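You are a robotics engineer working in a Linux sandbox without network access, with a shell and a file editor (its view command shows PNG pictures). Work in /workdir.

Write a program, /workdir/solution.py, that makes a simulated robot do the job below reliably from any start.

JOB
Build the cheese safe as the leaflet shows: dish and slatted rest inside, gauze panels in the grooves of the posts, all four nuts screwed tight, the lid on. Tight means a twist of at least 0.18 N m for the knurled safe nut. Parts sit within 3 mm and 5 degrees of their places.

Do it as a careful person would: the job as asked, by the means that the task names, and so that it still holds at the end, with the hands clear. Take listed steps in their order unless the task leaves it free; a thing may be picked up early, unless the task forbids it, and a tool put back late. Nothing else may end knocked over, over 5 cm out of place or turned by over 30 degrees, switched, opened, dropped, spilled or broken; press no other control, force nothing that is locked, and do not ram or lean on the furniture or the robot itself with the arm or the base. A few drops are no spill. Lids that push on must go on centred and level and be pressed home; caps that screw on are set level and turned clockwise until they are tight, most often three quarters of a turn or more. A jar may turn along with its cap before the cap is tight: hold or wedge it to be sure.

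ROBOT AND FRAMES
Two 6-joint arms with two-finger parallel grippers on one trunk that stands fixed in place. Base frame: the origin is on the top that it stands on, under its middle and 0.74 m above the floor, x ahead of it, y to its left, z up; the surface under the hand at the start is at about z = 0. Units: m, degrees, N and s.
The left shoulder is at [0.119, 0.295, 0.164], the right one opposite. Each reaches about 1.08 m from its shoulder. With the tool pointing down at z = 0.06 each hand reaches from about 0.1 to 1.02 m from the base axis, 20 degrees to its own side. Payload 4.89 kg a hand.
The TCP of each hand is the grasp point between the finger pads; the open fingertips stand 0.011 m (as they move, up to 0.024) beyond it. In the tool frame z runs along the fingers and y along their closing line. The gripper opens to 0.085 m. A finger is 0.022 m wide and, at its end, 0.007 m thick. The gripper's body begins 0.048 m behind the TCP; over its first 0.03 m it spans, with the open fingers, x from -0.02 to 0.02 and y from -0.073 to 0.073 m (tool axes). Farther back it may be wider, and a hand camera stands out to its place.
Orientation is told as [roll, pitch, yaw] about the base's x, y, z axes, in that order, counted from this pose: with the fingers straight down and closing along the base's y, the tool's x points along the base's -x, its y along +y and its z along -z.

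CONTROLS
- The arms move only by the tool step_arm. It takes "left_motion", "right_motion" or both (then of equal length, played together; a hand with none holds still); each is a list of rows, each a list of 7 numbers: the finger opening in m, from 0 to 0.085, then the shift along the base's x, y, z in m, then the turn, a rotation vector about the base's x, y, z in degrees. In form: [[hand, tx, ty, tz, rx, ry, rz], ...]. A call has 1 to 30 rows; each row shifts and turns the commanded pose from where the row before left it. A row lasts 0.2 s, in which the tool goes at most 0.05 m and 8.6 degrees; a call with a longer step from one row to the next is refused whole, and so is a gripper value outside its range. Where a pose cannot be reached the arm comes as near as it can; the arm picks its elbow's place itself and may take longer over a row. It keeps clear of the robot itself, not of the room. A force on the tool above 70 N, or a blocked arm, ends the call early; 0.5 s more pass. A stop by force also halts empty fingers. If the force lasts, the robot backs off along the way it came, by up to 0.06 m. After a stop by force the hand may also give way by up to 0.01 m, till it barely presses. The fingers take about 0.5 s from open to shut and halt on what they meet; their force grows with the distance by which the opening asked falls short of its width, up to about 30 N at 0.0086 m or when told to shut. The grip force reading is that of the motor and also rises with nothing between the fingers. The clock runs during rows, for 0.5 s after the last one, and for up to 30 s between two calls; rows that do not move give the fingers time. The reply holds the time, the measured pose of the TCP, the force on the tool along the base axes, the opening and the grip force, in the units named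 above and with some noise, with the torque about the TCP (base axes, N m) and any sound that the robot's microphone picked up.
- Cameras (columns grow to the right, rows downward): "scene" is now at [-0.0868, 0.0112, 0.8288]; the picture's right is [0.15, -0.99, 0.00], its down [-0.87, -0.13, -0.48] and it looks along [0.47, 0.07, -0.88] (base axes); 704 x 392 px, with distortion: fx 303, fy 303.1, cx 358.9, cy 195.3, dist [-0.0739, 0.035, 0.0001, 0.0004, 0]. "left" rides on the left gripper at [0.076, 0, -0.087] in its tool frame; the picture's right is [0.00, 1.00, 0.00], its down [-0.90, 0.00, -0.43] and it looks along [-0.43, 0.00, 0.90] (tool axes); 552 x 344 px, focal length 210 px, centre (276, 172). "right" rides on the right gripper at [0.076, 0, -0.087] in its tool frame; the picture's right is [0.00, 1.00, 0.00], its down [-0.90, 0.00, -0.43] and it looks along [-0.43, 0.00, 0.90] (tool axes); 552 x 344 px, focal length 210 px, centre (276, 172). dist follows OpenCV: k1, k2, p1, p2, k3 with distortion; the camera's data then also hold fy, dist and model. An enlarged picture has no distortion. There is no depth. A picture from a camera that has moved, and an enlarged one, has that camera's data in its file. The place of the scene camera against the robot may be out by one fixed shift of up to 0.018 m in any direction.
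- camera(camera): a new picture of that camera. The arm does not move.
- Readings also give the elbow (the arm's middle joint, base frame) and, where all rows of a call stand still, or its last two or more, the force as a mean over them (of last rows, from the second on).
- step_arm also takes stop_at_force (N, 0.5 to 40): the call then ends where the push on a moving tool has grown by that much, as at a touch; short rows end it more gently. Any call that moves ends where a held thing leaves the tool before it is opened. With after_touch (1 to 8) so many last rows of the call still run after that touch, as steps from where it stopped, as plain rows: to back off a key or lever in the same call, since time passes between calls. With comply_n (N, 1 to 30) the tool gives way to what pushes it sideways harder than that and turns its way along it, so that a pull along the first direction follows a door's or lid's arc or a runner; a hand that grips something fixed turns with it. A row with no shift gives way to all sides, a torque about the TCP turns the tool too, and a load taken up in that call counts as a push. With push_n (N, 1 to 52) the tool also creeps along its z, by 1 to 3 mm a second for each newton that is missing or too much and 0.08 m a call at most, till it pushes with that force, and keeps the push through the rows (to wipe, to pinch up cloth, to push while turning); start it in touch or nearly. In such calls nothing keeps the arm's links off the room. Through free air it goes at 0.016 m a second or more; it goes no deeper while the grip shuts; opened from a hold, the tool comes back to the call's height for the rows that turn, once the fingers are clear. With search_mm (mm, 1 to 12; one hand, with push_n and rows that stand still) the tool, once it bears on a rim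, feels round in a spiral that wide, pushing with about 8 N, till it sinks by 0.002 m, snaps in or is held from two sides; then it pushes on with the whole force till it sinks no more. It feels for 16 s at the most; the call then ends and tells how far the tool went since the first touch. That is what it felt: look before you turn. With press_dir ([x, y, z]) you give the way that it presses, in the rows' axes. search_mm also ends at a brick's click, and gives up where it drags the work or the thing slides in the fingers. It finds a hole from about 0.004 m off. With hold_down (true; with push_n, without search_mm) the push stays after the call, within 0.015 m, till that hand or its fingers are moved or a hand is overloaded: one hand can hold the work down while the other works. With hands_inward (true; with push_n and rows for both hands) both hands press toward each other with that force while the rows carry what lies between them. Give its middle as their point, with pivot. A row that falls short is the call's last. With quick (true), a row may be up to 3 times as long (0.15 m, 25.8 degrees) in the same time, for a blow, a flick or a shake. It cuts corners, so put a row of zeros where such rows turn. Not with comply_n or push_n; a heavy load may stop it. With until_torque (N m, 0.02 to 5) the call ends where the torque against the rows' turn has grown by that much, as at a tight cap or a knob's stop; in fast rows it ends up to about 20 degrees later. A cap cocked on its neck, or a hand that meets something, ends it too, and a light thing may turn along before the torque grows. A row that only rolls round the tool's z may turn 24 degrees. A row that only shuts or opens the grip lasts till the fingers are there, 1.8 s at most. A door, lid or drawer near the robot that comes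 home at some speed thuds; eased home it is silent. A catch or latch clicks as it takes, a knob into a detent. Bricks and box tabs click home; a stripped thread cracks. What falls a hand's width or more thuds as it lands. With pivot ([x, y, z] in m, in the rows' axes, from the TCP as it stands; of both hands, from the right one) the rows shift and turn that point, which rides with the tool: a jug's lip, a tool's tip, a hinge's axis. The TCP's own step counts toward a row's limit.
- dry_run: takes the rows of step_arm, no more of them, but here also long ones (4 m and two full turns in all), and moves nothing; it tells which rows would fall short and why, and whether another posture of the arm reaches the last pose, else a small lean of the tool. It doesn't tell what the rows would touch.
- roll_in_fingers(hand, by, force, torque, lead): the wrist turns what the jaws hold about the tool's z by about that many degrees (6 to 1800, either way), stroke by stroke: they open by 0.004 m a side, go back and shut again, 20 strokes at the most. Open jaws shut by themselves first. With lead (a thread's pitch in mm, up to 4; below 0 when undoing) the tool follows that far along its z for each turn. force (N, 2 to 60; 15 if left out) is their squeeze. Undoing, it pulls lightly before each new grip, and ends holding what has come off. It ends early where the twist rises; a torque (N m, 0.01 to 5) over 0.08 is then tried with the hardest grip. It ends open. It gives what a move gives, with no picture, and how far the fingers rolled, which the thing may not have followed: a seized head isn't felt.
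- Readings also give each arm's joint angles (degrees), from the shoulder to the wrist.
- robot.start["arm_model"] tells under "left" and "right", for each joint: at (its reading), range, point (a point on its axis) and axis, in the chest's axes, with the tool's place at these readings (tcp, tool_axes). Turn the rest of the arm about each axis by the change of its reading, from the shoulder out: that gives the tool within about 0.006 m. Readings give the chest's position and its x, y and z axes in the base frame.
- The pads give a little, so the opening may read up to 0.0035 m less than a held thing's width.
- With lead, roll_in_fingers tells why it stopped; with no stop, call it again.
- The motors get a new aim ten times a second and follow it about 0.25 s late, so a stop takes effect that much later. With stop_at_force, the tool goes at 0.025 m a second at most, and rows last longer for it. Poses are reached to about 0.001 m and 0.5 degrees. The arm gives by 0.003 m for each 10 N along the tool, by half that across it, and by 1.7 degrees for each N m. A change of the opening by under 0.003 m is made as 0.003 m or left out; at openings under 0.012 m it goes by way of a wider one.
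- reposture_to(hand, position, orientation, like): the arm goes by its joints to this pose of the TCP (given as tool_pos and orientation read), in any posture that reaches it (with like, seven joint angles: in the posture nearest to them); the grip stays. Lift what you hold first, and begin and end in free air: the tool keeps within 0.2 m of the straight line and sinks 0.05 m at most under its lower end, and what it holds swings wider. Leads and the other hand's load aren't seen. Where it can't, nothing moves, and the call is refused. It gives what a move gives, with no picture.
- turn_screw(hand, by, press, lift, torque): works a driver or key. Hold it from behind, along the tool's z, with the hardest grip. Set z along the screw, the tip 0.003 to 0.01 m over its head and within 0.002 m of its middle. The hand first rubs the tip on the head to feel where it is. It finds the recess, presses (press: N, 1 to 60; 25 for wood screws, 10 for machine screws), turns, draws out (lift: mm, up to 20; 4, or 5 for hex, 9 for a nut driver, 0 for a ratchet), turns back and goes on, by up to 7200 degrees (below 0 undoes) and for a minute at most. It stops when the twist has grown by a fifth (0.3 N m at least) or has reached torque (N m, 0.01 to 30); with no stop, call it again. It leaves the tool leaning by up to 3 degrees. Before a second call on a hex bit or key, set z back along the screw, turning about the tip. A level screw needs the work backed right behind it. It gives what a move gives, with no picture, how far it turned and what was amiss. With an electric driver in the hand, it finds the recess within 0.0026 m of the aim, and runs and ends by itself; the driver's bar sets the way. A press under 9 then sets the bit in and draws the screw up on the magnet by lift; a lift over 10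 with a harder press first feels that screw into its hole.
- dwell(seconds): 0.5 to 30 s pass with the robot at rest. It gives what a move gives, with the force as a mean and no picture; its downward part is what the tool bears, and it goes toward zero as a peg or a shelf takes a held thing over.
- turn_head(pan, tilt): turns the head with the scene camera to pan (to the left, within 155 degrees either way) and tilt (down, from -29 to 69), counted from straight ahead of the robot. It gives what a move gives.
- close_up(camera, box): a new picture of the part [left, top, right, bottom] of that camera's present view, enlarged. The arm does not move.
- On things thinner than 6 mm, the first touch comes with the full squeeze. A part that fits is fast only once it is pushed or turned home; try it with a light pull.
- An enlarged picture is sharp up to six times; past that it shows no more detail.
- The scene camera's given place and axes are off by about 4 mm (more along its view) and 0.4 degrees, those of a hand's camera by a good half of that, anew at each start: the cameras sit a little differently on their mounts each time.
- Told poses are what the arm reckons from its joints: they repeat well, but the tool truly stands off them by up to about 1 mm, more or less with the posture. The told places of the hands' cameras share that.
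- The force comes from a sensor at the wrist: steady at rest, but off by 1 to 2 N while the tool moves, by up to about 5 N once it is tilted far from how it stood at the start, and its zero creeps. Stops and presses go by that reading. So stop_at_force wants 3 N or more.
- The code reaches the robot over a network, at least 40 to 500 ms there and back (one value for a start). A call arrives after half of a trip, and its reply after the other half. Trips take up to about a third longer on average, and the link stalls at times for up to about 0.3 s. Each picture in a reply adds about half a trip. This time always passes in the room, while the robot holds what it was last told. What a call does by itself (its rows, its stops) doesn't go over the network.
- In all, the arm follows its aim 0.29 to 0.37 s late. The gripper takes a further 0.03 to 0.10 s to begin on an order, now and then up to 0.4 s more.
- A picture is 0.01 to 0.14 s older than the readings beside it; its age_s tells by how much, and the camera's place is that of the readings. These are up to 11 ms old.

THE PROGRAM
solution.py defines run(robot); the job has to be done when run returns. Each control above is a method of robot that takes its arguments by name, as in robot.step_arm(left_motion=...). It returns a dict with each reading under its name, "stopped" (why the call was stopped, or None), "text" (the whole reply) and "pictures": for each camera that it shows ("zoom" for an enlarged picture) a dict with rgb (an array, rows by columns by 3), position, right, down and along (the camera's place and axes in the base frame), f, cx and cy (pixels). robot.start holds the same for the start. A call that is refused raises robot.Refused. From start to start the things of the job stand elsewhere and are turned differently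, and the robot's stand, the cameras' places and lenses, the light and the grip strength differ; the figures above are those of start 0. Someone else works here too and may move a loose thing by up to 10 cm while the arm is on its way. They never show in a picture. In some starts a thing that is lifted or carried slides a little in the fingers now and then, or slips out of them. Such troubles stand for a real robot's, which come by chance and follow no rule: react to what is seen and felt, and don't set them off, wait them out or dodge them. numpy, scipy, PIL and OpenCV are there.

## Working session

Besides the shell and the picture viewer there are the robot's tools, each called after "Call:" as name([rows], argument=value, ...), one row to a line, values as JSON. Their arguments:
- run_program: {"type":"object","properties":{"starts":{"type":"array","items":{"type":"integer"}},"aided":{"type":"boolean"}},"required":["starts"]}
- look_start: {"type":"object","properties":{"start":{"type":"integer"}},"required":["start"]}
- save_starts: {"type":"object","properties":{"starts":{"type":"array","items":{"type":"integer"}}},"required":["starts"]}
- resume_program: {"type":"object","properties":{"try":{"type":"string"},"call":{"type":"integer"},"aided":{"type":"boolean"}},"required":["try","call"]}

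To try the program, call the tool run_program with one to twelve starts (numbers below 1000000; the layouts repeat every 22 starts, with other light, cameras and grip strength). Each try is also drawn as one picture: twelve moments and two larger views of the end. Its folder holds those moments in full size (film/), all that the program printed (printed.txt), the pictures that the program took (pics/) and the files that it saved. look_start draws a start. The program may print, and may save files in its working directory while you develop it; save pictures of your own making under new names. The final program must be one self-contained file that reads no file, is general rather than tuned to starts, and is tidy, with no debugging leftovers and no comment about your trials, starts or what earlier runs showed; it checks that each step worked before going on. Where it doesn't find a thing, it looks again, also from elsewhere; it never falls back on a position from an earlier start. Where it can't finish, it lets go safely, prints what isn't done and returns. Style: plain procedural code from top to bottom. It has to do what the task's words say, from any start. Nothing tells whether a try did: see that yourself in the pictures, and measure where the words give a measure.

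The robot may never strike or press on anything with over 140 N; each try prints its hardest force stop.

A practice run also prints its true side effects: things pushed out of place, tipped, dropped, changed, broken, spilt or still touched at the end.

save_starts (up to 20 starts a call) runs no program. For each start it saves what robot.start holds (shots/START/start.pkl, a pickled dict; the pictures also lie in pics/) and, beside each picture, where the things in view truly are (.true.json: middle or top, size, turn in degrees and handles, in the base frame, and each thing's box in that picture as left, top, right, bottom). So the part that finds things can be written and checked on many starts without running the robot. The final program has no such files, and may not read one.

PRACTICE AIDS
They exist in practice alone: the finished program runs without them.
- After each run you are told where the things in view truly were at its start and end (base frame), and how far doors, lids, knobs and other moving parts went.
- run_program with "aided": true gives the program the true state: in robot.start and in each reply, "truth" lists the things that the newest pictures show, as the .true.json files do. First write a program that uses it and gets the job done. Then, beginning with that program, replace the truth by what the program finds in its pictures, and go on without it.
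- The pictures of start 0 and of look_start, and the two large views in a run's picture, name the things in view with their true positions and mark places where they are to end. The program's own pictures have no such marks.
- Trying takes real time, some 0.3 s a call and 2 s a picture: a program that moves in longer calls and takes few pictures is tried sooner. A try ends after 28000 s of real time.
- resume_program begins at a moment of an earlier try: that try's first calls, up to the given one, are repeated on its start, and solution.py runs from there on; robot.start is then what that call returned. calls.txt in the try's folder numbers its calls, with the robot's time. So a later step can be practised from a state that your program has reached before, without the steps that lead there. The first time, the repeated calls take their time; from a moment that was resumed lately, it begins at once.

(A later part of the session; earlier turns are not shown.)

Call:
run_program(starts=[254,255,256,257,258,259,260,261,262,263,264,265], aided=true)

```text
start 254: the program ran to its end; ended at 349 s after 151 calls; force stops 0; side effects: none; picture: runs/039_start254/film.png
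truly, at the start (base frame, m): cheese safe base middle [0.167, 0.071, 0.08], turned -102.0 degrees; grooved safe post middle [0.225, 0.534, 0.066], turned 90.0 degrees; grooved safe post middle [0.225, 0.468, 0.066], turned 90.0 degrees; grooved safe post middle [0.225, 0.402, 0.066], turned 90.0 degrees; grooved safe post middle [0.225, 0.336, 0.066], turned 90.0 degrees; long gauze panel middle [0.375, 0.435, 0.063], turned -90.0 degrees; long gauze panel middle [0.44, 0.435, 0.063], turned -90.0 degrees; short gauze panel middle [0.305, 0.504, 0.063], turned -90.0 degrees; short gauze panel middle [0.305, 0.366, 0.063], turned -90.0 degrees; little vinegar dish middle [0.6, 0.366, 0.018], turned 94.0 degrees; slatted cheese rest middle [0.554, 0.484, 0.03], turned -92.0 degrees; safe top frame middle [0.386, -0.235, 0.024], turned -90.0 degrees; cheese safe lid middle [0.242, -0.183, 0.03], turned -90.0 degrees; knurled safe nut middle [0.117, -0.251, 0.009], turned 101.0 degrees; knurled safe nut middle [0.225, -0.342, 0.017], turned -102.0 degrees; knurled safe nut middle [0.271, -0.297, 0.017], turned -90.0 degrees
truly, at the end (base frame, m): cheese safe base middle [0.41, 0.1, 0.08], turned -90.0 degrees; grooved safe post middle [0.225, 0.534, 0.066], turned 90.0 degrees; grooved safe post middle [0.225, 0.468, 0.066], turned 90.0 degrees; grooved safe post middle [0.225, 0.402, 0.066], turned 90.0 degrees; grooved safe post middle [0.225, 0.336, 0.066], turned 90.0 degrees; long gauze panel middle [0.375, 0.435, 0.063], turned -90.0 degrees; long gauze panel middle [0.44, 0.435, 0.063], turned -90.0 degrees; short gauze panel middle [0.305, 0.504, 0.063], turned -90.0 degrees; short gauze panel middle [0.215, 0.135, 0.003], turned 150.0 degrees; little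 vinegar dish middle [0.6, 0.366, 0.018], turned 94.0 degrees; slatted cheese rest middle [0.554, 0.484, 0.03], turned -92.0 degrees; safe top frame middle [0.386, -0.235, 0.024], turned -90.0 degrees; cheese safe lid middle [0.242, -0.183, 0.03], turned -90.0 degrees; knurled safe nut middle [0.117, -0.251, 0.009], turned 101.0 degrees; knurled safe nut middle [0.225, -0.342, 0.017], turned -102.0 degrees; knurled safe nut middle [0.271, -0.297, 0.017], turned -90.0 degrees

start 255: the program ran to its end; ended at 321 s after 142 calls; force stops 1, the hardest at 70 N; side effects: none; picture: runs/039_start255/film.png
truly, at the start (base frame, m): cheese safe base middle [0.251, 0.161, 0.08], turned -124.0 degrees; grooved safe post middle [0.225, 0.584, 0.066], turned 90.0 degrees; grooved safe post middle [0.225, 0.518, 0.066], turned 90.0 degrees; grooved safe post middle [0.225, 0.452, 0.066], turned 90.0 degrees; grooved safe post middle [0.225, 0.386, 0.066], turned 90.0 degrees; long gauze panel middle [0.375, 0.485, 0.063], turned -90.0 degrees; long gauze panel middle [0.44, 0.485, 0.063], turned -90.0 degrees; short gauze panel middle [0.305, 0.554, 0.063], turned -90.0 degrees; short gauze panel middle [0.305, 0.416, 0.063], turned -90.0 degrees; little vinegar dish middle [0.566, 0.367, 0.018], turned 29.0 degrees; slatted cheese rest middle [0.601, 0.56, 0.027], turned 107.0 degrees; safe top frame middle [0.386, -0.185, 0.024], turned -90.0 degrees; cheese safe lid middle [0.242, -0.133, 0.03], turned -90.0 degrees; knurled safe nut middle [0.197, -0.255, 0.017], turned 10.0 degrees; knurled safe nut middle [0.215, -0.299, 0.017], turned -90.0 degrees; knurled safe nut middle [0.256, -0.248, 0.017], turned 43.0 degrees
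truly, at the end (base frame, m): cheese safe base middle [0.414, 0.149, 0.08], turned -90.0 degrees; grooved safe post middle [0.225, 0.584, 0.066], turned 90.0 degrees; grooved safe post middle [0.225, 0.518, 0.066], turned 90.0 degrees; grooved safe post middle [0.225, 0.452, 0.066], turned 90.0 degrees; grooved safe post middle [0.225, 0.386, 0.066], turned 90.0 degrees; long gauze panel middle [0.375, 0.485, 0.063], turned -90.0 degrees; long gauze panel middle [0.44, 0.485, 0.063], turned -90.0 degrees; short gauze panel middle [0.305, 0.554, 0.063], turned -90.0 degrees; short gauze panel middle [0.222, 0.153, 0.003], turned 80.0 degrees; little vinegar dish middle [0.566, 0.367, 0.018], turned 29.0 degrees; slatted cheese rest middle [0.601, 0.56, 0.027], turned 107.0 degrees; safe top frame middle [0.386, -0.185, 0.024], turned -90.0 degrees; cheese safe lid middle [0.242, -0.133, 0.03], turned -90.0 degrees; knurled safe nut middle [0.197, -0.255, 0.017], turned 10.0 degrees; knurled safe nut middle [0.215, -0.299, 0.017], turned -90.0 degrees; knurled safe nut middle [0.256, -0.248, 0.017], turned 43.0 degrees

start 256: the program ran to its end; ended at 420 s after 188 calls; force stops 0; side effects: none; picture: runs/039_start256/film.png
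truly, at the start (base frame, m): cheese safe base middle [0.224, 0.12, 0.08], turned 59.0 degrees; grooved safe post middle [0.225, 0.584, 0.066], turned 90.0 degrees; grooved safe post middle [0.225, 0.518, 0.066], turned 90.0 degrees; long gauze panel middle [0.375, 0.485, 0.063], turned -90.0 degrees; long gauze panel middle [0.44, 0.485, 0.063], turned -90.0 degrees; short gauze panel middle [0.305, 0.416, 0.063], turned -90.0 degrees; little vinegar dish middle [0.595, 0.341, 0.018], turned 24.0 degrees; slatted cheese rest middle [0.563, 0.453, 0.03], turned 91.0 degrees; safe top frame middle [0.386, -0.185, 0.024], turned -90.0 degrees; cheese safe lid middle [0.242, -0.133, 0.03], turned -90.0 degrees; knurled safe nut middle [0.079, -0.22, 0.009], turned -10.0 degrees; knurled safe nut middle [0.204, -0.335, 0.013], turned -4.0 degrees; knurled safe nut middle [0.37, -0.34, 0.013], turned 180.0 degrees; knurled safe nut middle [0.271, -0.299, 0.017], turned -90.0 degrees; safe shelf board middle [0.559, 0.457, 0.004], turned -91.0 degrees; cheese safe leaflet middle [0.577, -0.26, 0.133], turned -90.0 degrees
truly, at the end (base frame, m): cheese safe base middle [0.412, 0.149, 0.08], turned 90.0 degrees; grooved safe post middle [0.225, 0.584, 0.066], turned 90.0 degrees; grooved safe post middle [0.225, 0.518, 0.066], turned 90.0 degrees; grooved safe post middle [0.225, 0.452, 0.066], turned 90.0 degrees; grooved safe post middle [0.225, 0.386, 0.066], turned 90.0 degrees; long gauze panel middle [0.375, 0.485, 0.063], turned -90.0 degrees; long gauze panel middle [0.193, 0.147, 0.003], turned 95.0 degrees; short gauze panel middle [0.305, 0.554, 0.063], turned -90.0 degrees; short gauze panel middle [0.305, 0.416, 0.063], turned -90.0 degrees; little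 vinegar dish middle [0.595, 0.341, 0.018], turned 24.0 degrees; slatted cheese rest middle [0.563, 0.453, 0.03], turned 91.0 degrees; safe top frame middle [0.386, -0.185, 0.024], turned -90.0 degrees; cheese safe lid middle [0.242, -0.133, 0.03], turned -90.0 degrees; knurled safe nut middle [0.079, -0.22, 0.009], turned -10.0 degrees; knurled safe nut middle [0.204, -0.335, 0.013], turned -4.0 degrees; knurled safe nut middle [0.37, -0.34, 0.013], turned 180.0 degrees

start 257: the program ran to its end; ended at 352 s after 136 calls; force stops 0; side effects: none; picture: runs/039_start257/film.png
truly, at the start (base frame, m): cheese safe base middle [0.216, -0.039, 0.08], turned 122.0 degrees; grooved safe post middle [0.275, 0.384, 0.066], turned 90.0 degrees; grooved safe post middle [0.275, 0.318, 0.066], turned 90.0 degrees; grooved safe post middle [0.275, 0.252, 0.066], turned 90.0 degrees; grooved safe post middle [0.275, 0.186, 0.066], turned 90.0 degrees; long gauze panel middle [0.425, 0.285, 0.063], turned -90.0 degrees; long gauze panel middle [0.49, 0.285, 0.063], turned -90.0 degrees; short gauze panel middle [0.355, 0.354, 0.063], turned -90.0 degrees; short gauze panel middle [0.355, 0.216, 0.063], turned -90.0 degrees; little vinegar dish middle [0.563, 0.163, 0.018], turned 159.0 degrees; slatted cheese rest middle [0.627, 0.386, 0.026], turned -31.0 degrees; safe top frame middle [0.436, -0.385, 0.024], turned -90.0 degrees; cheese safe lid middle [0.292, -0.333, 0.03], turned -90.0 degrees; knurled safe nut middle [0.16, -0.379, 0.009], turned 120.0 degrees; knurled safe nut middle [0.275, -0.491, 0.017], turned 19.0 degrees; knurled safe nut middle [0.39, -0.236, 0.009], turned 86.0 degrees
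truly, at the end (base frame, m): cheese safe base middle [0.411, -0.051, 0.08], turned 90.0 degrees; grooved safe post middle [0.275, 0.384, 0.066], turned 90.0 degrees; grooved safe post middle [0.275, 0.318, 0.066], turned 90.0 degrees; grooved safe post middle [0.275, 0.252, 0.066], turned 90.0 degrees; grooved safe post middle [0.275, 0.186, 0.066], turned 90.0 degrees; long gauze panel middle [0.425, 0.285, 0.063], turned -90.0 degrees; long gauze panel middle [0.49, 0.285, 0.063], turned -90.0 degrees; short gauze panel middle [0.355, 0.354, 0.063], turned -90.0 degrees; short gauze panel middle [0.184, -0.118, 0.003], turned -178.0 degrees; little vinegar dish middle [0.563, 0.163, 0.018], turned 159.0 degrees; slatted cheese rest middle [0.627, 0.386, 0.026], turned -31.0 degrees; safe top frame middle [0.436, -0.385, 0.024], turned -90.0 degrees; cheese safe lid middle [0.292, -0.333, 0.03], turned -90.0 degrees; knurled safe nut middle [0.16, -0.379, 0.009], turned 120.0 degrees; knurled safe nut middle [0.275, -0.491, 0.017], turned 19.0 degrees; knurled safe nut middle [0.39, -0.236, 0.009], turned 86.0 degrees

start 258: the program ran to its end; ended at 409 s after 185 calls; force stops 0; side effects: none; picture: runs/039_start258/film.png
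truly, at the start (base frame, m): cheese safe base middle [0.209, 0.025, 0.08], turned -36.0 degrees; grooved safe post middle [0.275, 0.434, 0.066], turned 90.0 degrees; grooved safe post middle [0.275, 0.368, 0.066], turned 90.0 degrees; grooved safe post middle [0.275, 0.302, 0.066], turned 90.0 degrees; grooved safe post middle [0.275, 0.236, 0.066], turned 90.0 degrees; long gauze panel middle [0.425, 0.335, 0.063], turned -90.0 degrees; long gauze panel middle [0.49, 0.335, 0.063], turned -90.0 degrees; short gauze panel middle [0.355, 0.404, 0.063], turned -90.0 degrees; short gauze panel middle [0.355, 0.266, 0.063], turned -90.0 degrees; little vinegar dish middle [0.624, 0.193, 0.014], turned -49.0 degrees; slatted cheese rest middle [0.627, 0.381, 0.03], turned -98.0 degrees; safe top frame middle [0.436, -0.335, 0.024], turned -90.0 degrees; cheese safe lid middle [0.292, -0.283, 0.03], turned -90.0 degrees; knurled safe nut middle [0.149, -0.321, 0.009], turned 179.0 degrees; knurled safe nut middle [0.234, -0.479, 0.01], turned 87.0 degrees; knurled safe nut middle [0.321, -0.397, 0.017], turned -90.0 degrees
truly, at the end (base frame, m): cheese safe base middle [0.41, -0.001, 0.08], turned -89.0 degrees; grooved safe post middle [0.276, 0.434, 0.066], turned 90.0 degrees; grooved safe post middle [0.276, 0.368, 0.066], turned 90.0 degrees; grooved safe post middle [0.276, 0.302, 0.066], turned 90.0 degrees; grooved safe post middle [0.276, 0.236, 0.066], turned 90.0 degrees; long gauze panel middle [0.426, 0.335, 0.063], turned -90.0 degrees; long gauze panel middle [0.134, 0.158, 0.003], turned -89.0 degrees; short gauze panel middle [0.356, 0.404, 0.063], turned -90.0 degrees; short gauze panel middle [0.356, 0.266, 0.063], turned -90.0 degrees;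 little vinegar dish middle [0.624, 0.193, 0.014], turned -49.0 degrees; slatted cheese rest middle [0.627, 0.381, 0.03], turned -98.0 degrees; safe top frame middle [0.436, -0.335, 0.024], turned -90.0 degrees; cheese safe lid middle [0.292, -0.283, 0.03], turned -90.0 degrees; knurled safe nut middle [0.149, -0.321, 0.009], turned 179.0 degrees; knurled safe nut middle [0.234, -0.479, 0.01], turned 87.0 degrees; knurled safe nut middle [0.321, -0.397, 0.017], turned -90.0 degrees

start 259: the program ran to its end; ended at 342 s after 150 calls; force stops 0; side effects: none; picture: runs/039_start259/film.png
truly, at the start (base frame, m): cheese safe base middle [0.191, -0.056, 0.08], turned 179.0 degrees; grooved safe post middle [0.225, 0.434, 0.066], turned 90.0 degrees; grooved safe post middle [0.225, 0.368, 0.066], turned 90.0 degrees; grooved safe post middle [0.225, 0.302, 0.066], turned 90.0 degrees; grooved safe post middle [0.225, 0.236, 0.066], turned 90.0 degrees; long gauze panel middle [0.375, 0.335, 0.063], turned -90.0 degrees; long gauze panel middle [0.44, 0.335, 0.063], turned -90.0 degrees; short gauze panel middle [0.305, 0.404, 0.063], turned -90.0 degrees; short gauze panel middle [0.305, 0.266, 0.063], turned -90.0 degrees; little vinegar dish middle [0.608, 0.222, 0.018], turned -58.0 degrees; slatted cheese rest middle [0.591, 0.423, 0.026], turned -103.0 degrees; safe top frame middle [0.386, -0.335, 0.024], turned -90.0 degrees; cheese safe lid middle [0.242, -0.283, 0.03], turned -90.0 degrees; knurled safe nut middle [0.271, -0.397, 0.017], turned -90.0 degrees; knurled safe nut middle [0.261, -0.446, 0.017], turned 60.0 degrees; cheese safe leaflet middle [0.577, -0.41, 0.133], turned -90.0 degrees
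truly, at the end (base frame, m): cheese safe base middle [0.409, 0.001, 0.08], turned 91.0 degrees; grooved safe post middle [0.225, 0.434, 0.066], turned 90.0 degrees; grooved safe post middle [0.225, 0.368, 0.066], turned 91.0 degrees; grooved safe post middle [0.225, 0.302, 0.066], turned 90.0 degrees; grooved safe post middle [0.225, 0.236, 0.066], turned 90.0 degrees; long gauze panel middle [0.375, 0.335, 0.063], turned -90.0 degrees; long gauze panel middle [0.44, 0.335, 0.063], turned -90.0 degrees; short gauze panel middle [0.305, 0.404, 0.063], turned -90.0 degrees; short gauze panel middle [0.222, -0.001, 0.003], turned 163.0 degrees; little vinegar dish middle [0.608, 0.222, 0.018], turned -58.0 degrees; slatted cheese rest middle [0.591, 0.423, 0.026], turned -103.0 degrees; safe top frame middle [0.386, -0.335, 0.024], turned -90.0 degrees; cheese safe lid middle [0.242, -0.283, 0.03], turned -90.0 degrees; knurled safe nut middle [0.09, -0.298, 0.009], turned 138.0 degrees; knurled safe nut middle [0.215, -0.449, 0.017], turned -90.0 degrees; knurled safe nut middle [0.271, -0.397, 0.017], turned -90.0 degrees

start 260: the program ran to its end; ended at 280 s after 133 calls; force stops 0; side effects: none; picture: runs/039_start260/film.png
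truly, at the start (base frame, m): cheese safe base middle [0.192, 0.136, 0.08], turned -97.0 degrees; grooved safe post middle [0.275, 0.534, 0.066], turned 90.0 degrees; grooved safe post middle [0.275, 0.468, 0.066], turned 90.0 degrees; grooved safe post middle [0.275, 0.402, 0.066], turned 90.0 degrees; grooved safe post middle [0.275, 0.336, 0.066], turned 90.0 degrees; long gauze panel middle [0.425, 0.435, 0.063], turned -90.0 degrees; long gauze panel middle [0.49, 0.435, 0.063], turned -90.0 degrees; short gauze panel middle [0.355, 0.504, 0.063], turned -90.0 degrees; short gauze panel middle [0.355, 0.366, 0.063], turned -90.0 degrees; little vinegar dish middle [0.617, 0.346, 0.018], turned -118.0 degrees; slatted cheese rest middle [0.622, 0.565, 0.026], turned 17.0 degrees; safe top frame middle [0.436, -0.235, 0.024], turned -90.0 degrees; cheese safe lid middle [0.292, -0.183, 0.03], turned -90.0 degrees; knurled safe nut middle [0.259, -0.361, 0.017], turned -39.0 degrees; knurled safe nut middle [0.44, -0.09, 0.01], turned 63.0 degrees; knurled safe nut middle [0.321, -0.349, 0.017], turned -90.0 degrees
truly, at the end (base frame, m): cheese safe base middle [0.41, 0.101, 0.08], turned -90.0 degrees; grooved safe post middle [0.275, 0.534, 0.066], turned 90.0 degrees; grooved safe post middle [0.275, 0.468, 0.066], turned 90.0 degrees; grooved safe post middle [0.275, 0.402, 0.066], turned 90.0 degrees; grooved safe post middle [0.275, 0.336, 0.066], turned 90.0 degrees; long gauze panel middle [0.425, 0.435, 0.063], turned -90.0 degrees; long gauze panel middle [0.183, 0.007, 0.003], turned 137.0 degrees; short gauze panel middle [0.355, 0.504, 0.063], turned -90.0 degrees; short gauze panel middle [0.355, 0.366, 0.063], turned -90.0 degrees; little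 vinegar dish middle [0.617, 0.346, 0.018], turned -118.0 degrees; slatted cheese rest middle [0.622, 0.565, 0.026], turned 17.0 degrees; safe top frame middle [0.436, -0.235, 0.024], turned -90.0 degrees; cheese safe lid middle [0.292, -0.183, 0.03], turned -90.0 degrees; knurled safe nut middle [0.162, -0.219, 0.009], turned -120.0 degrees; knurled safe nut middle [0.259, -0.361, 0.017], turned -39.0 degrees; knurled safe nut middle [0.44, -0.09, 0.01], turned 63.0 degrees

start 261: the program ran to its end; ended at 326 s after 137 calls; force stops 0; side effects: none; picture: runs/039_start261/film.png
truly, at the start (base frame, m): cheese safe base middle [0.293, -0.094, 0.08], turned 155.0 degrees; grooved safe post middle [0.225, 0.384, 0.066], turned 90.0 degrees; grooved safe post middle [0.225, 0.318, 0.066], turned 90.0 degrees; grooved safe post middle [0.225, 0.252, 0.066], turned 90.0 degrees; grooved safe post middle [0.225, 0.186, 0.066], turned 90.0 degrees; long gauze panel middle [0.375, 0.285, 0.063], turned -90.0 degrees; long gauze panel middle [0.44, 0.285, 0.063], turned -90.0 degrees; short gauze panel middle [0.305, 0.354, 0.063], turned -90.0 degrees; short gauze panel middle [0.305, 0.216, 0.063], turned -90.0 degrees; little vinegar dish middle [0.583, 0.165, 0.018], turned 176.0 degrees; slatted cheese rest middle [0.577, 0.284, 0.03], turned 83.0 degrees; safe top frame middle [0.386, -0.385, 0.024], turned -90.0 degrees; cheese safe lid middle [0.242, -0.333, 0.03], turned -90.0 degrees; knurled safe nut middle [0.144, -0.313, 0.009], turned -102.0 degrees; knurled safe nut middle [0.271, -0.447, 0.017], turned -90.0 degrees; knurled safe nut middle [0.271, -0.499, 0.017], turned -90.0 degrees
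truly, at the end (base frame, m): cheese safe base middle [0.41, -0.051, 0.079], turned 90.0 degrees; grooved safe post middle [0.225, 0.384, 0.066], turned 90.0 degrees; grooved safe post middle [0.225, 0.318, 0.066], turned 90.0 degrees; grooved safe post middle [0.225, 0.252, 0.066], turned 90.0 degrees; grooved safe post middle [0.225, 0.186, 0.066], turned 90.0 degrees; long gauze panel middle [0.375, 0.285, 0.063], turned -90.0 degrees; long gauze panel middle [0.44, 0.285, 0.063], turned -90.0 degrees; short gauze panel middle [0.305, 0.371, 0.063], turned -89.0 degrees; short gauze panel middle [0.18, -0.079, 0.003], turned 151.0 degrees; little vinegar dish middle [0.583, 0.165, 0.018], turned 176.0 degrees; slatted cheese rest middle [0.577, 0.284, 0.03], turned 83.0 degrees; safe top frame middle [0.386, -0.385, 0.024], turned -90.0 degrees; cheese safe lid middle [0.242, -0.333, 0.03], turned -90.0 degrees; knurled safe nut middle [0.144, -0.313, 0.009], turned -102.0 degrees; knurled safe nut middle [0.191, -0.494, 0.017], turned -124.0 degrees; knurled safe nut middle [0.271, -0.447, 0.017], turned -90.0 degrees

start 262: the program ran to its end; ended at 360 s after 144 calls; force stops 0; side effects: none; picture: runs/039_start262/film.png
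truly, at the start (base frame, m): cheese safe base middle [0.228, 0.053, 0.08], turned -85.0 degrees; grooved safe post middle [0.225, 0.484, 0.066], turned 90.0 degrees; grooved safe post middle [0.225, 0.418, 0.066], turned 90.0 degrees; grooved safe post middle [0.225, 0.352, 0.066], turned 90.0 degrees; grooved safe post middle [0.225, 0.286, 0.066], turned 90.0 degrees; long gauze panel middle [0.375, 0.385, 0.063], turned -90.0 degrees; long gauze panel middle [0.44, 0.385, 0.063], turned -90.0 degrees; short gauze panel middle [0.305, 0.454, 0.063], turned -90.0 degrees; short gauze panel middle [0.305, 0.316, 0.063], turned -90.0 degrees; little vinegar dish middle [0.61, 0.303, 0.018], turned 0.0 degrees; slatted cheese rest middle [0.587, 0.422, 0.026], turned 89.0 degrees; safe top frame middle [0.386, -0.285, 0.024], turned -90.0 degrees; cheese safe lid middle [0.242, -0.233, 0.03], turned -90.0 degrees; knurled safe nut middle [0.134, -0.22, 0.009], turned -178.0 degrees; knurled safe nut middle [0.215, -0.399, 0.017], turned -90.0 degrees; knurled safe nut middle [0.271, -0.347, 0.017], turned -90.0 degrees
truly, at the end (base frame, m): cheese safe base middle [0.41, 0.05, 0.08], turned -90.0 degrees; grooved safe post middle [0.225, 0.484, 0.066], turned 90.0 degrees; grooved safe post middle [0.225, 0.418, 0.066], turned 90.0 degrees; grooved safe post middle [0.225, 0.352, 0.066], turned 90.0 degrees; grooved safe post middle [0.225, 0.286, 0.066], turned 90.0 degrees; long gauze panel middle [0.375, 0.385, 0.063], turned -90.0 degrees; long gauze panel middle [0.44, 0.385, 0.063], turned -90.0 degrees; short gauze panel middle [0.305, 0.454, 0.063], turned -90.0 degrees; short gauze panel middle [0.181, 0.04, 0.003], turned 152.0 degrees; little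 vinegar dish middle [0.61, 0.303, 0.018], turned 0.0 degrees; slatted cheese rest middle [0.587, 0.422, 0.026], turned 89.0 degrees; safe top frame middle [0.386, -0.285, 0.024], turned -90.0 degrees; cheese safe lid middle [0.242, -0.233, 0.03], turned -90.0 degrees; knurled safe nut middle [0.134, -0.22, 0.009], turned -178.0 degrees; knurled safe nut middle [0.215, -0.399, 0.017], turned -90.0 degrees; knurled safe nut middle [0.271, -0.347, 0.017], turned -90.0 degrees

start 263: the program ran to its end; ended at 341 s after 139 calls; force stops 0; side effects: none; picture: runs/039_start263/film.png
truly, at the start (base frame, m): cheese safe base middle [0.193, -0.013, 0.08], turned -92.0 degrees; grooved safe post middle [0.175, 0.434, 0.066], turned 90.0 degrees; grooved safe post middle [0.175, 0.368, 0.066], turned 90.0 degrees; grooved safe post middle [0.175, 0.302, 0.066], turned 90.0 degrees; grooved safe post middle [0.175, 0.236, 0.066], turned 90.0 degrees; long gauze panel middle [0.325, 0.335, 0.063], turned -90.0 degrees; long gauze panel middle [0.39, 0.335, 0.063], turned -90.0 degrees; short gauze panel middle [0.255, 0.404, 0.063], turned -90.0 degrees; short gauze panel middle [0.255, 0.266, 0.063], turned -90.0 degrees; little vinegar dish middle [0.555, 0.202, 0.017], turned -57.0 degrees; slatted cheese rest middle [0.543, 0.373, 0.03], turned -74.0 degrees; safe top frame middle [0.336, -0.335, 0.024], turned -90.0 degrees; cheese safe lid middle [0.192, -0.283, 0.03], turned -90.0 degrees; knurled safe nut middle [0.071, -0.288, 0.009], turned 57.0 degrees; knurled safe nut middle [0.221, -0.397, 0.017], turned -90.0 degrees; knurled safe nut middle [0.221, -0.449, 0.017], turned -90.0 degrees
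truly, at the end (base frame, m): cheese safe base middle [0.411, -0.001, 0.08], turned -90.0 degrees; grooved safe post middle [0.175, 0.434, 0.066], turned 90.0 degrees; grooved safe post middle [0.175, 0.368, 0.066], turned 90.0 degrees; grooved safe post middle [0.175, 0.302, 0.066], turned 90.0 degrees; grooved safe post middle [0.175, 0.236, 0.066], turned 90.0 degrees; long gauze panel middle [0.325, 0.336, 0.063], turned -90.0 degrees; long gauze panel middle [0.396, 0.347, 0.063], turned -90.0 degrees; short gauze panel middle [0.255, 0.405, 0.063], turned -90.0 degrees; short gauze panel middle [0.239, 0.117, 0.003], turned 124.0 degrees; little vinegar dish middle [0.555, 0.202, 0.017], turned -57.0 degrees; slatted cheese rest middle [0.543, 0.373, 0.03], turned -74.0 degrees; safe top frame middle [0.336, -0.335, 0.024], turned -90.0 degrees; cheese safe lid middle [0.192, -0.283, 0.03], turned -90.0 degrees; knurled safe nut middle [0.071, -0.288, 0.009], turned 57.0 degrees; knurled safe nut middle [0.179, -0.465, 0.017], turned -83.0 degrees; knurled safe nut middle [0.221, -0.397, 0.017], turned -90.0 degrees

start 264: the program ran to its end; ended at 347 s after 155 calls; force stops 0; side effects: none; picture: runs/039_start264/film.png
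truly, at the start (base frame, m): cheese safe base middle [0.189, 0.101, 0.08], turned -86.0 degrees; grooved safe post middle [0.225, 0.484, 0.066], turned 90.0 degrees; grooved safe post middle [0.225, 0.418, 0.066], turned 90.0 degrees; grooved safe post middle [0.225, 0.352, 0.066], turned 90.0 degrees; grooved safe post middle [0.225, 0.286, 0.066], turned 90.0 degrees; long gauze panel middle [0.375, 0.385, 0.063], turned -90.0 degrees; long gauze panel middle [0.44, 0.385, 0.063], turned -90.0 degrees; short gauze panel middle [0.305, 0.454, 0.063], turned -90.0 degrees; short gauze panel middle [0.305, 0.316, 0.063], turned -90.0 degrees; little vinegar dish middle [0.581, 0.27, 0.015], turned -147.0 degrees; slatted cheese rest middle [0.567, 0.452, 0.03], turned -89.0 degrees; safe top frame middle [0.386, -0.285, 0.024], turned -90.0 degrees; cheese safe lid middle [0.242, -0.233, 0.03], turned -90.0 degrees; knurled safe nut middle [0.149, -0.229, 0.009], turned 124.0 degrees; knurled safe nut middle [0.205, -0.401, 0.017], turned 96.0 degrees; knurled safe nut middle [0.271, -0.347, 0.017], turned -90.0 degrees
truly, at the end (base frame, m): cheese safe base middle [0.411, 0.047, 0.08], turned -90.0 degrees; grooved safe post middle [0.225, 0.484, 0.066], turned 90.0 degrees; grooved safe post middle [0.225, 0.418, 0.066], turned 90.0 degrees; grooved safe post middle [0.225, 0.352, 0.066], turned 90.0 degrees; grooved safe post middle [0.225, 0.286, 0.066], turned 90.0 degrees; long gauze panel middle [0.375, 0.385, 0.063], turned -90.0 degrees; long gauze panel middle [0.191, -0.033, 0.003], turned 89.0 degrees; short gauze panel middle [0.305, 0.454, 0.063], turned -90.0 degrees; short gauze panel middle [0.097, 0.15, 0.003], turned -88.0 degrees;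 little vinegar dish middle [0.581, 0.27, 0.015], turned -147.0 degrees; slatted cheese rest middle [0.567, 0.452, 0.03], turned -89.0 degrees; safe top frame middle [0.386, -0.285, 0.024], turned -90.0 degrees; cheese safe lid middle [0.242, -0.233, 0.03], turned -90.0 degrees; knurled safe nut middle [0.149, -0.229, 0.009], turned 124.0 degrees; knurled safe nut middle [0.205, -0.401, 0.017], turned 96.0 degrees; knurled safe nut middle [0.271, -0.347, 0.017], turned -90.0 degrees

start 265: the program ran to its end; ended at 332 s after 135 calls; force stops 0; side effects: none; picture: runs/039_start265/film.png
truly, at the start (base frame, m): cheese safe base middle [0.186, 0.068, 0.08], turned -67.0 degrees; grooved safe post middle [0.225, 0.484, 0.066], turned 90.0 degrees; grooved safe post middle [0.225, 0.418, 0.066], turned 90.0 degrees; grooved safe post middle [0.225, 0.352, 0.066], turned 90.0 degrees; grooved safe post middle [0.225, 0.286, 0.066], turned 90.0 degrees; long gauze panel middle [0.375, 0.385, 0.063], turned -90.0 degrees; long gauze panel middle [0.44, 0.385, 0.063], turned -90.0 degrees; short gauze panel middle [0.305, 0.454, 0.063], turned -90.0 degrees; short gauze panel middle [0.305, 0.316, 0.063], turned -90.0 degrees; little vinegar dish middle [0.551, 0.24, 0.014], turned 110.0 degrees; slatted cheese rest middle [0.602, 0.5, 0.026], turned 86.0 degrees; safe top frame middle [0.386, -0.285, 0.024], turned -90.0 degrees; cheese safe lid middle [0.242, -0.233, 0.03], turned -90.0 degrees; knurled safe nut middle [0.215, -0.399, 0.017], turned -90.0 degrees; knurled safe nut middle [0.271, -0.347, 0.017], turned -90.0 degrees; knurled safe nut middle [0.26, -0.416, 0.017], turned 38.0 degrees
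truly, at the end (base frame, m): cheese safe base middle [0.409, 0.049, 0.08], turned -90.0 degrees; grooved safe post middle [0.225, 0.484, 0.066], turned 90.0 degrees; grooved safe post middle [0.225, 0.418, 0.066], turned 90.0 degrees; grooved safe post middle [0.225, 0.352, 0.066], turned 90.0 degrees; grooved safe post middle [0.225, 0.286, 0.066], turned 90.0 degrees; long gauze panel middle [0.375, 0.385, 0.063], turned -90.0 degrees; long gauze panel middle [0.195, 0.052, 0.003], turned 91.0 degrees; short gauze panel middle [0.305, 0.454, 0.063], turned -90.0 degrees; short gauze panel middle [0.305, 0.316, 0.063], turned -90.0 degrees; little vinegar dish middle [0.551, 0.24, 0.014], turned 110.0 degrees; slatted cheese rest middle [0.602, 0.5, 0.026], turned 86.0 degrees; safe top frame middle [0.386, -0.285, 0.024], turned -90.0 degrees; cheese safe lid middle [0.242, -0.233, 0.03], turned -90.0 degrees; knurled safe nut middle [0.096, -0.29, 0.009], turned -128.0 degrees; knurled safe nut middle [0.215, -0.399, 0.017], turned -90.0 degrees; knurled safe nut middle [0.271, -0.347, 0.017], turned -90.0 degrees
```

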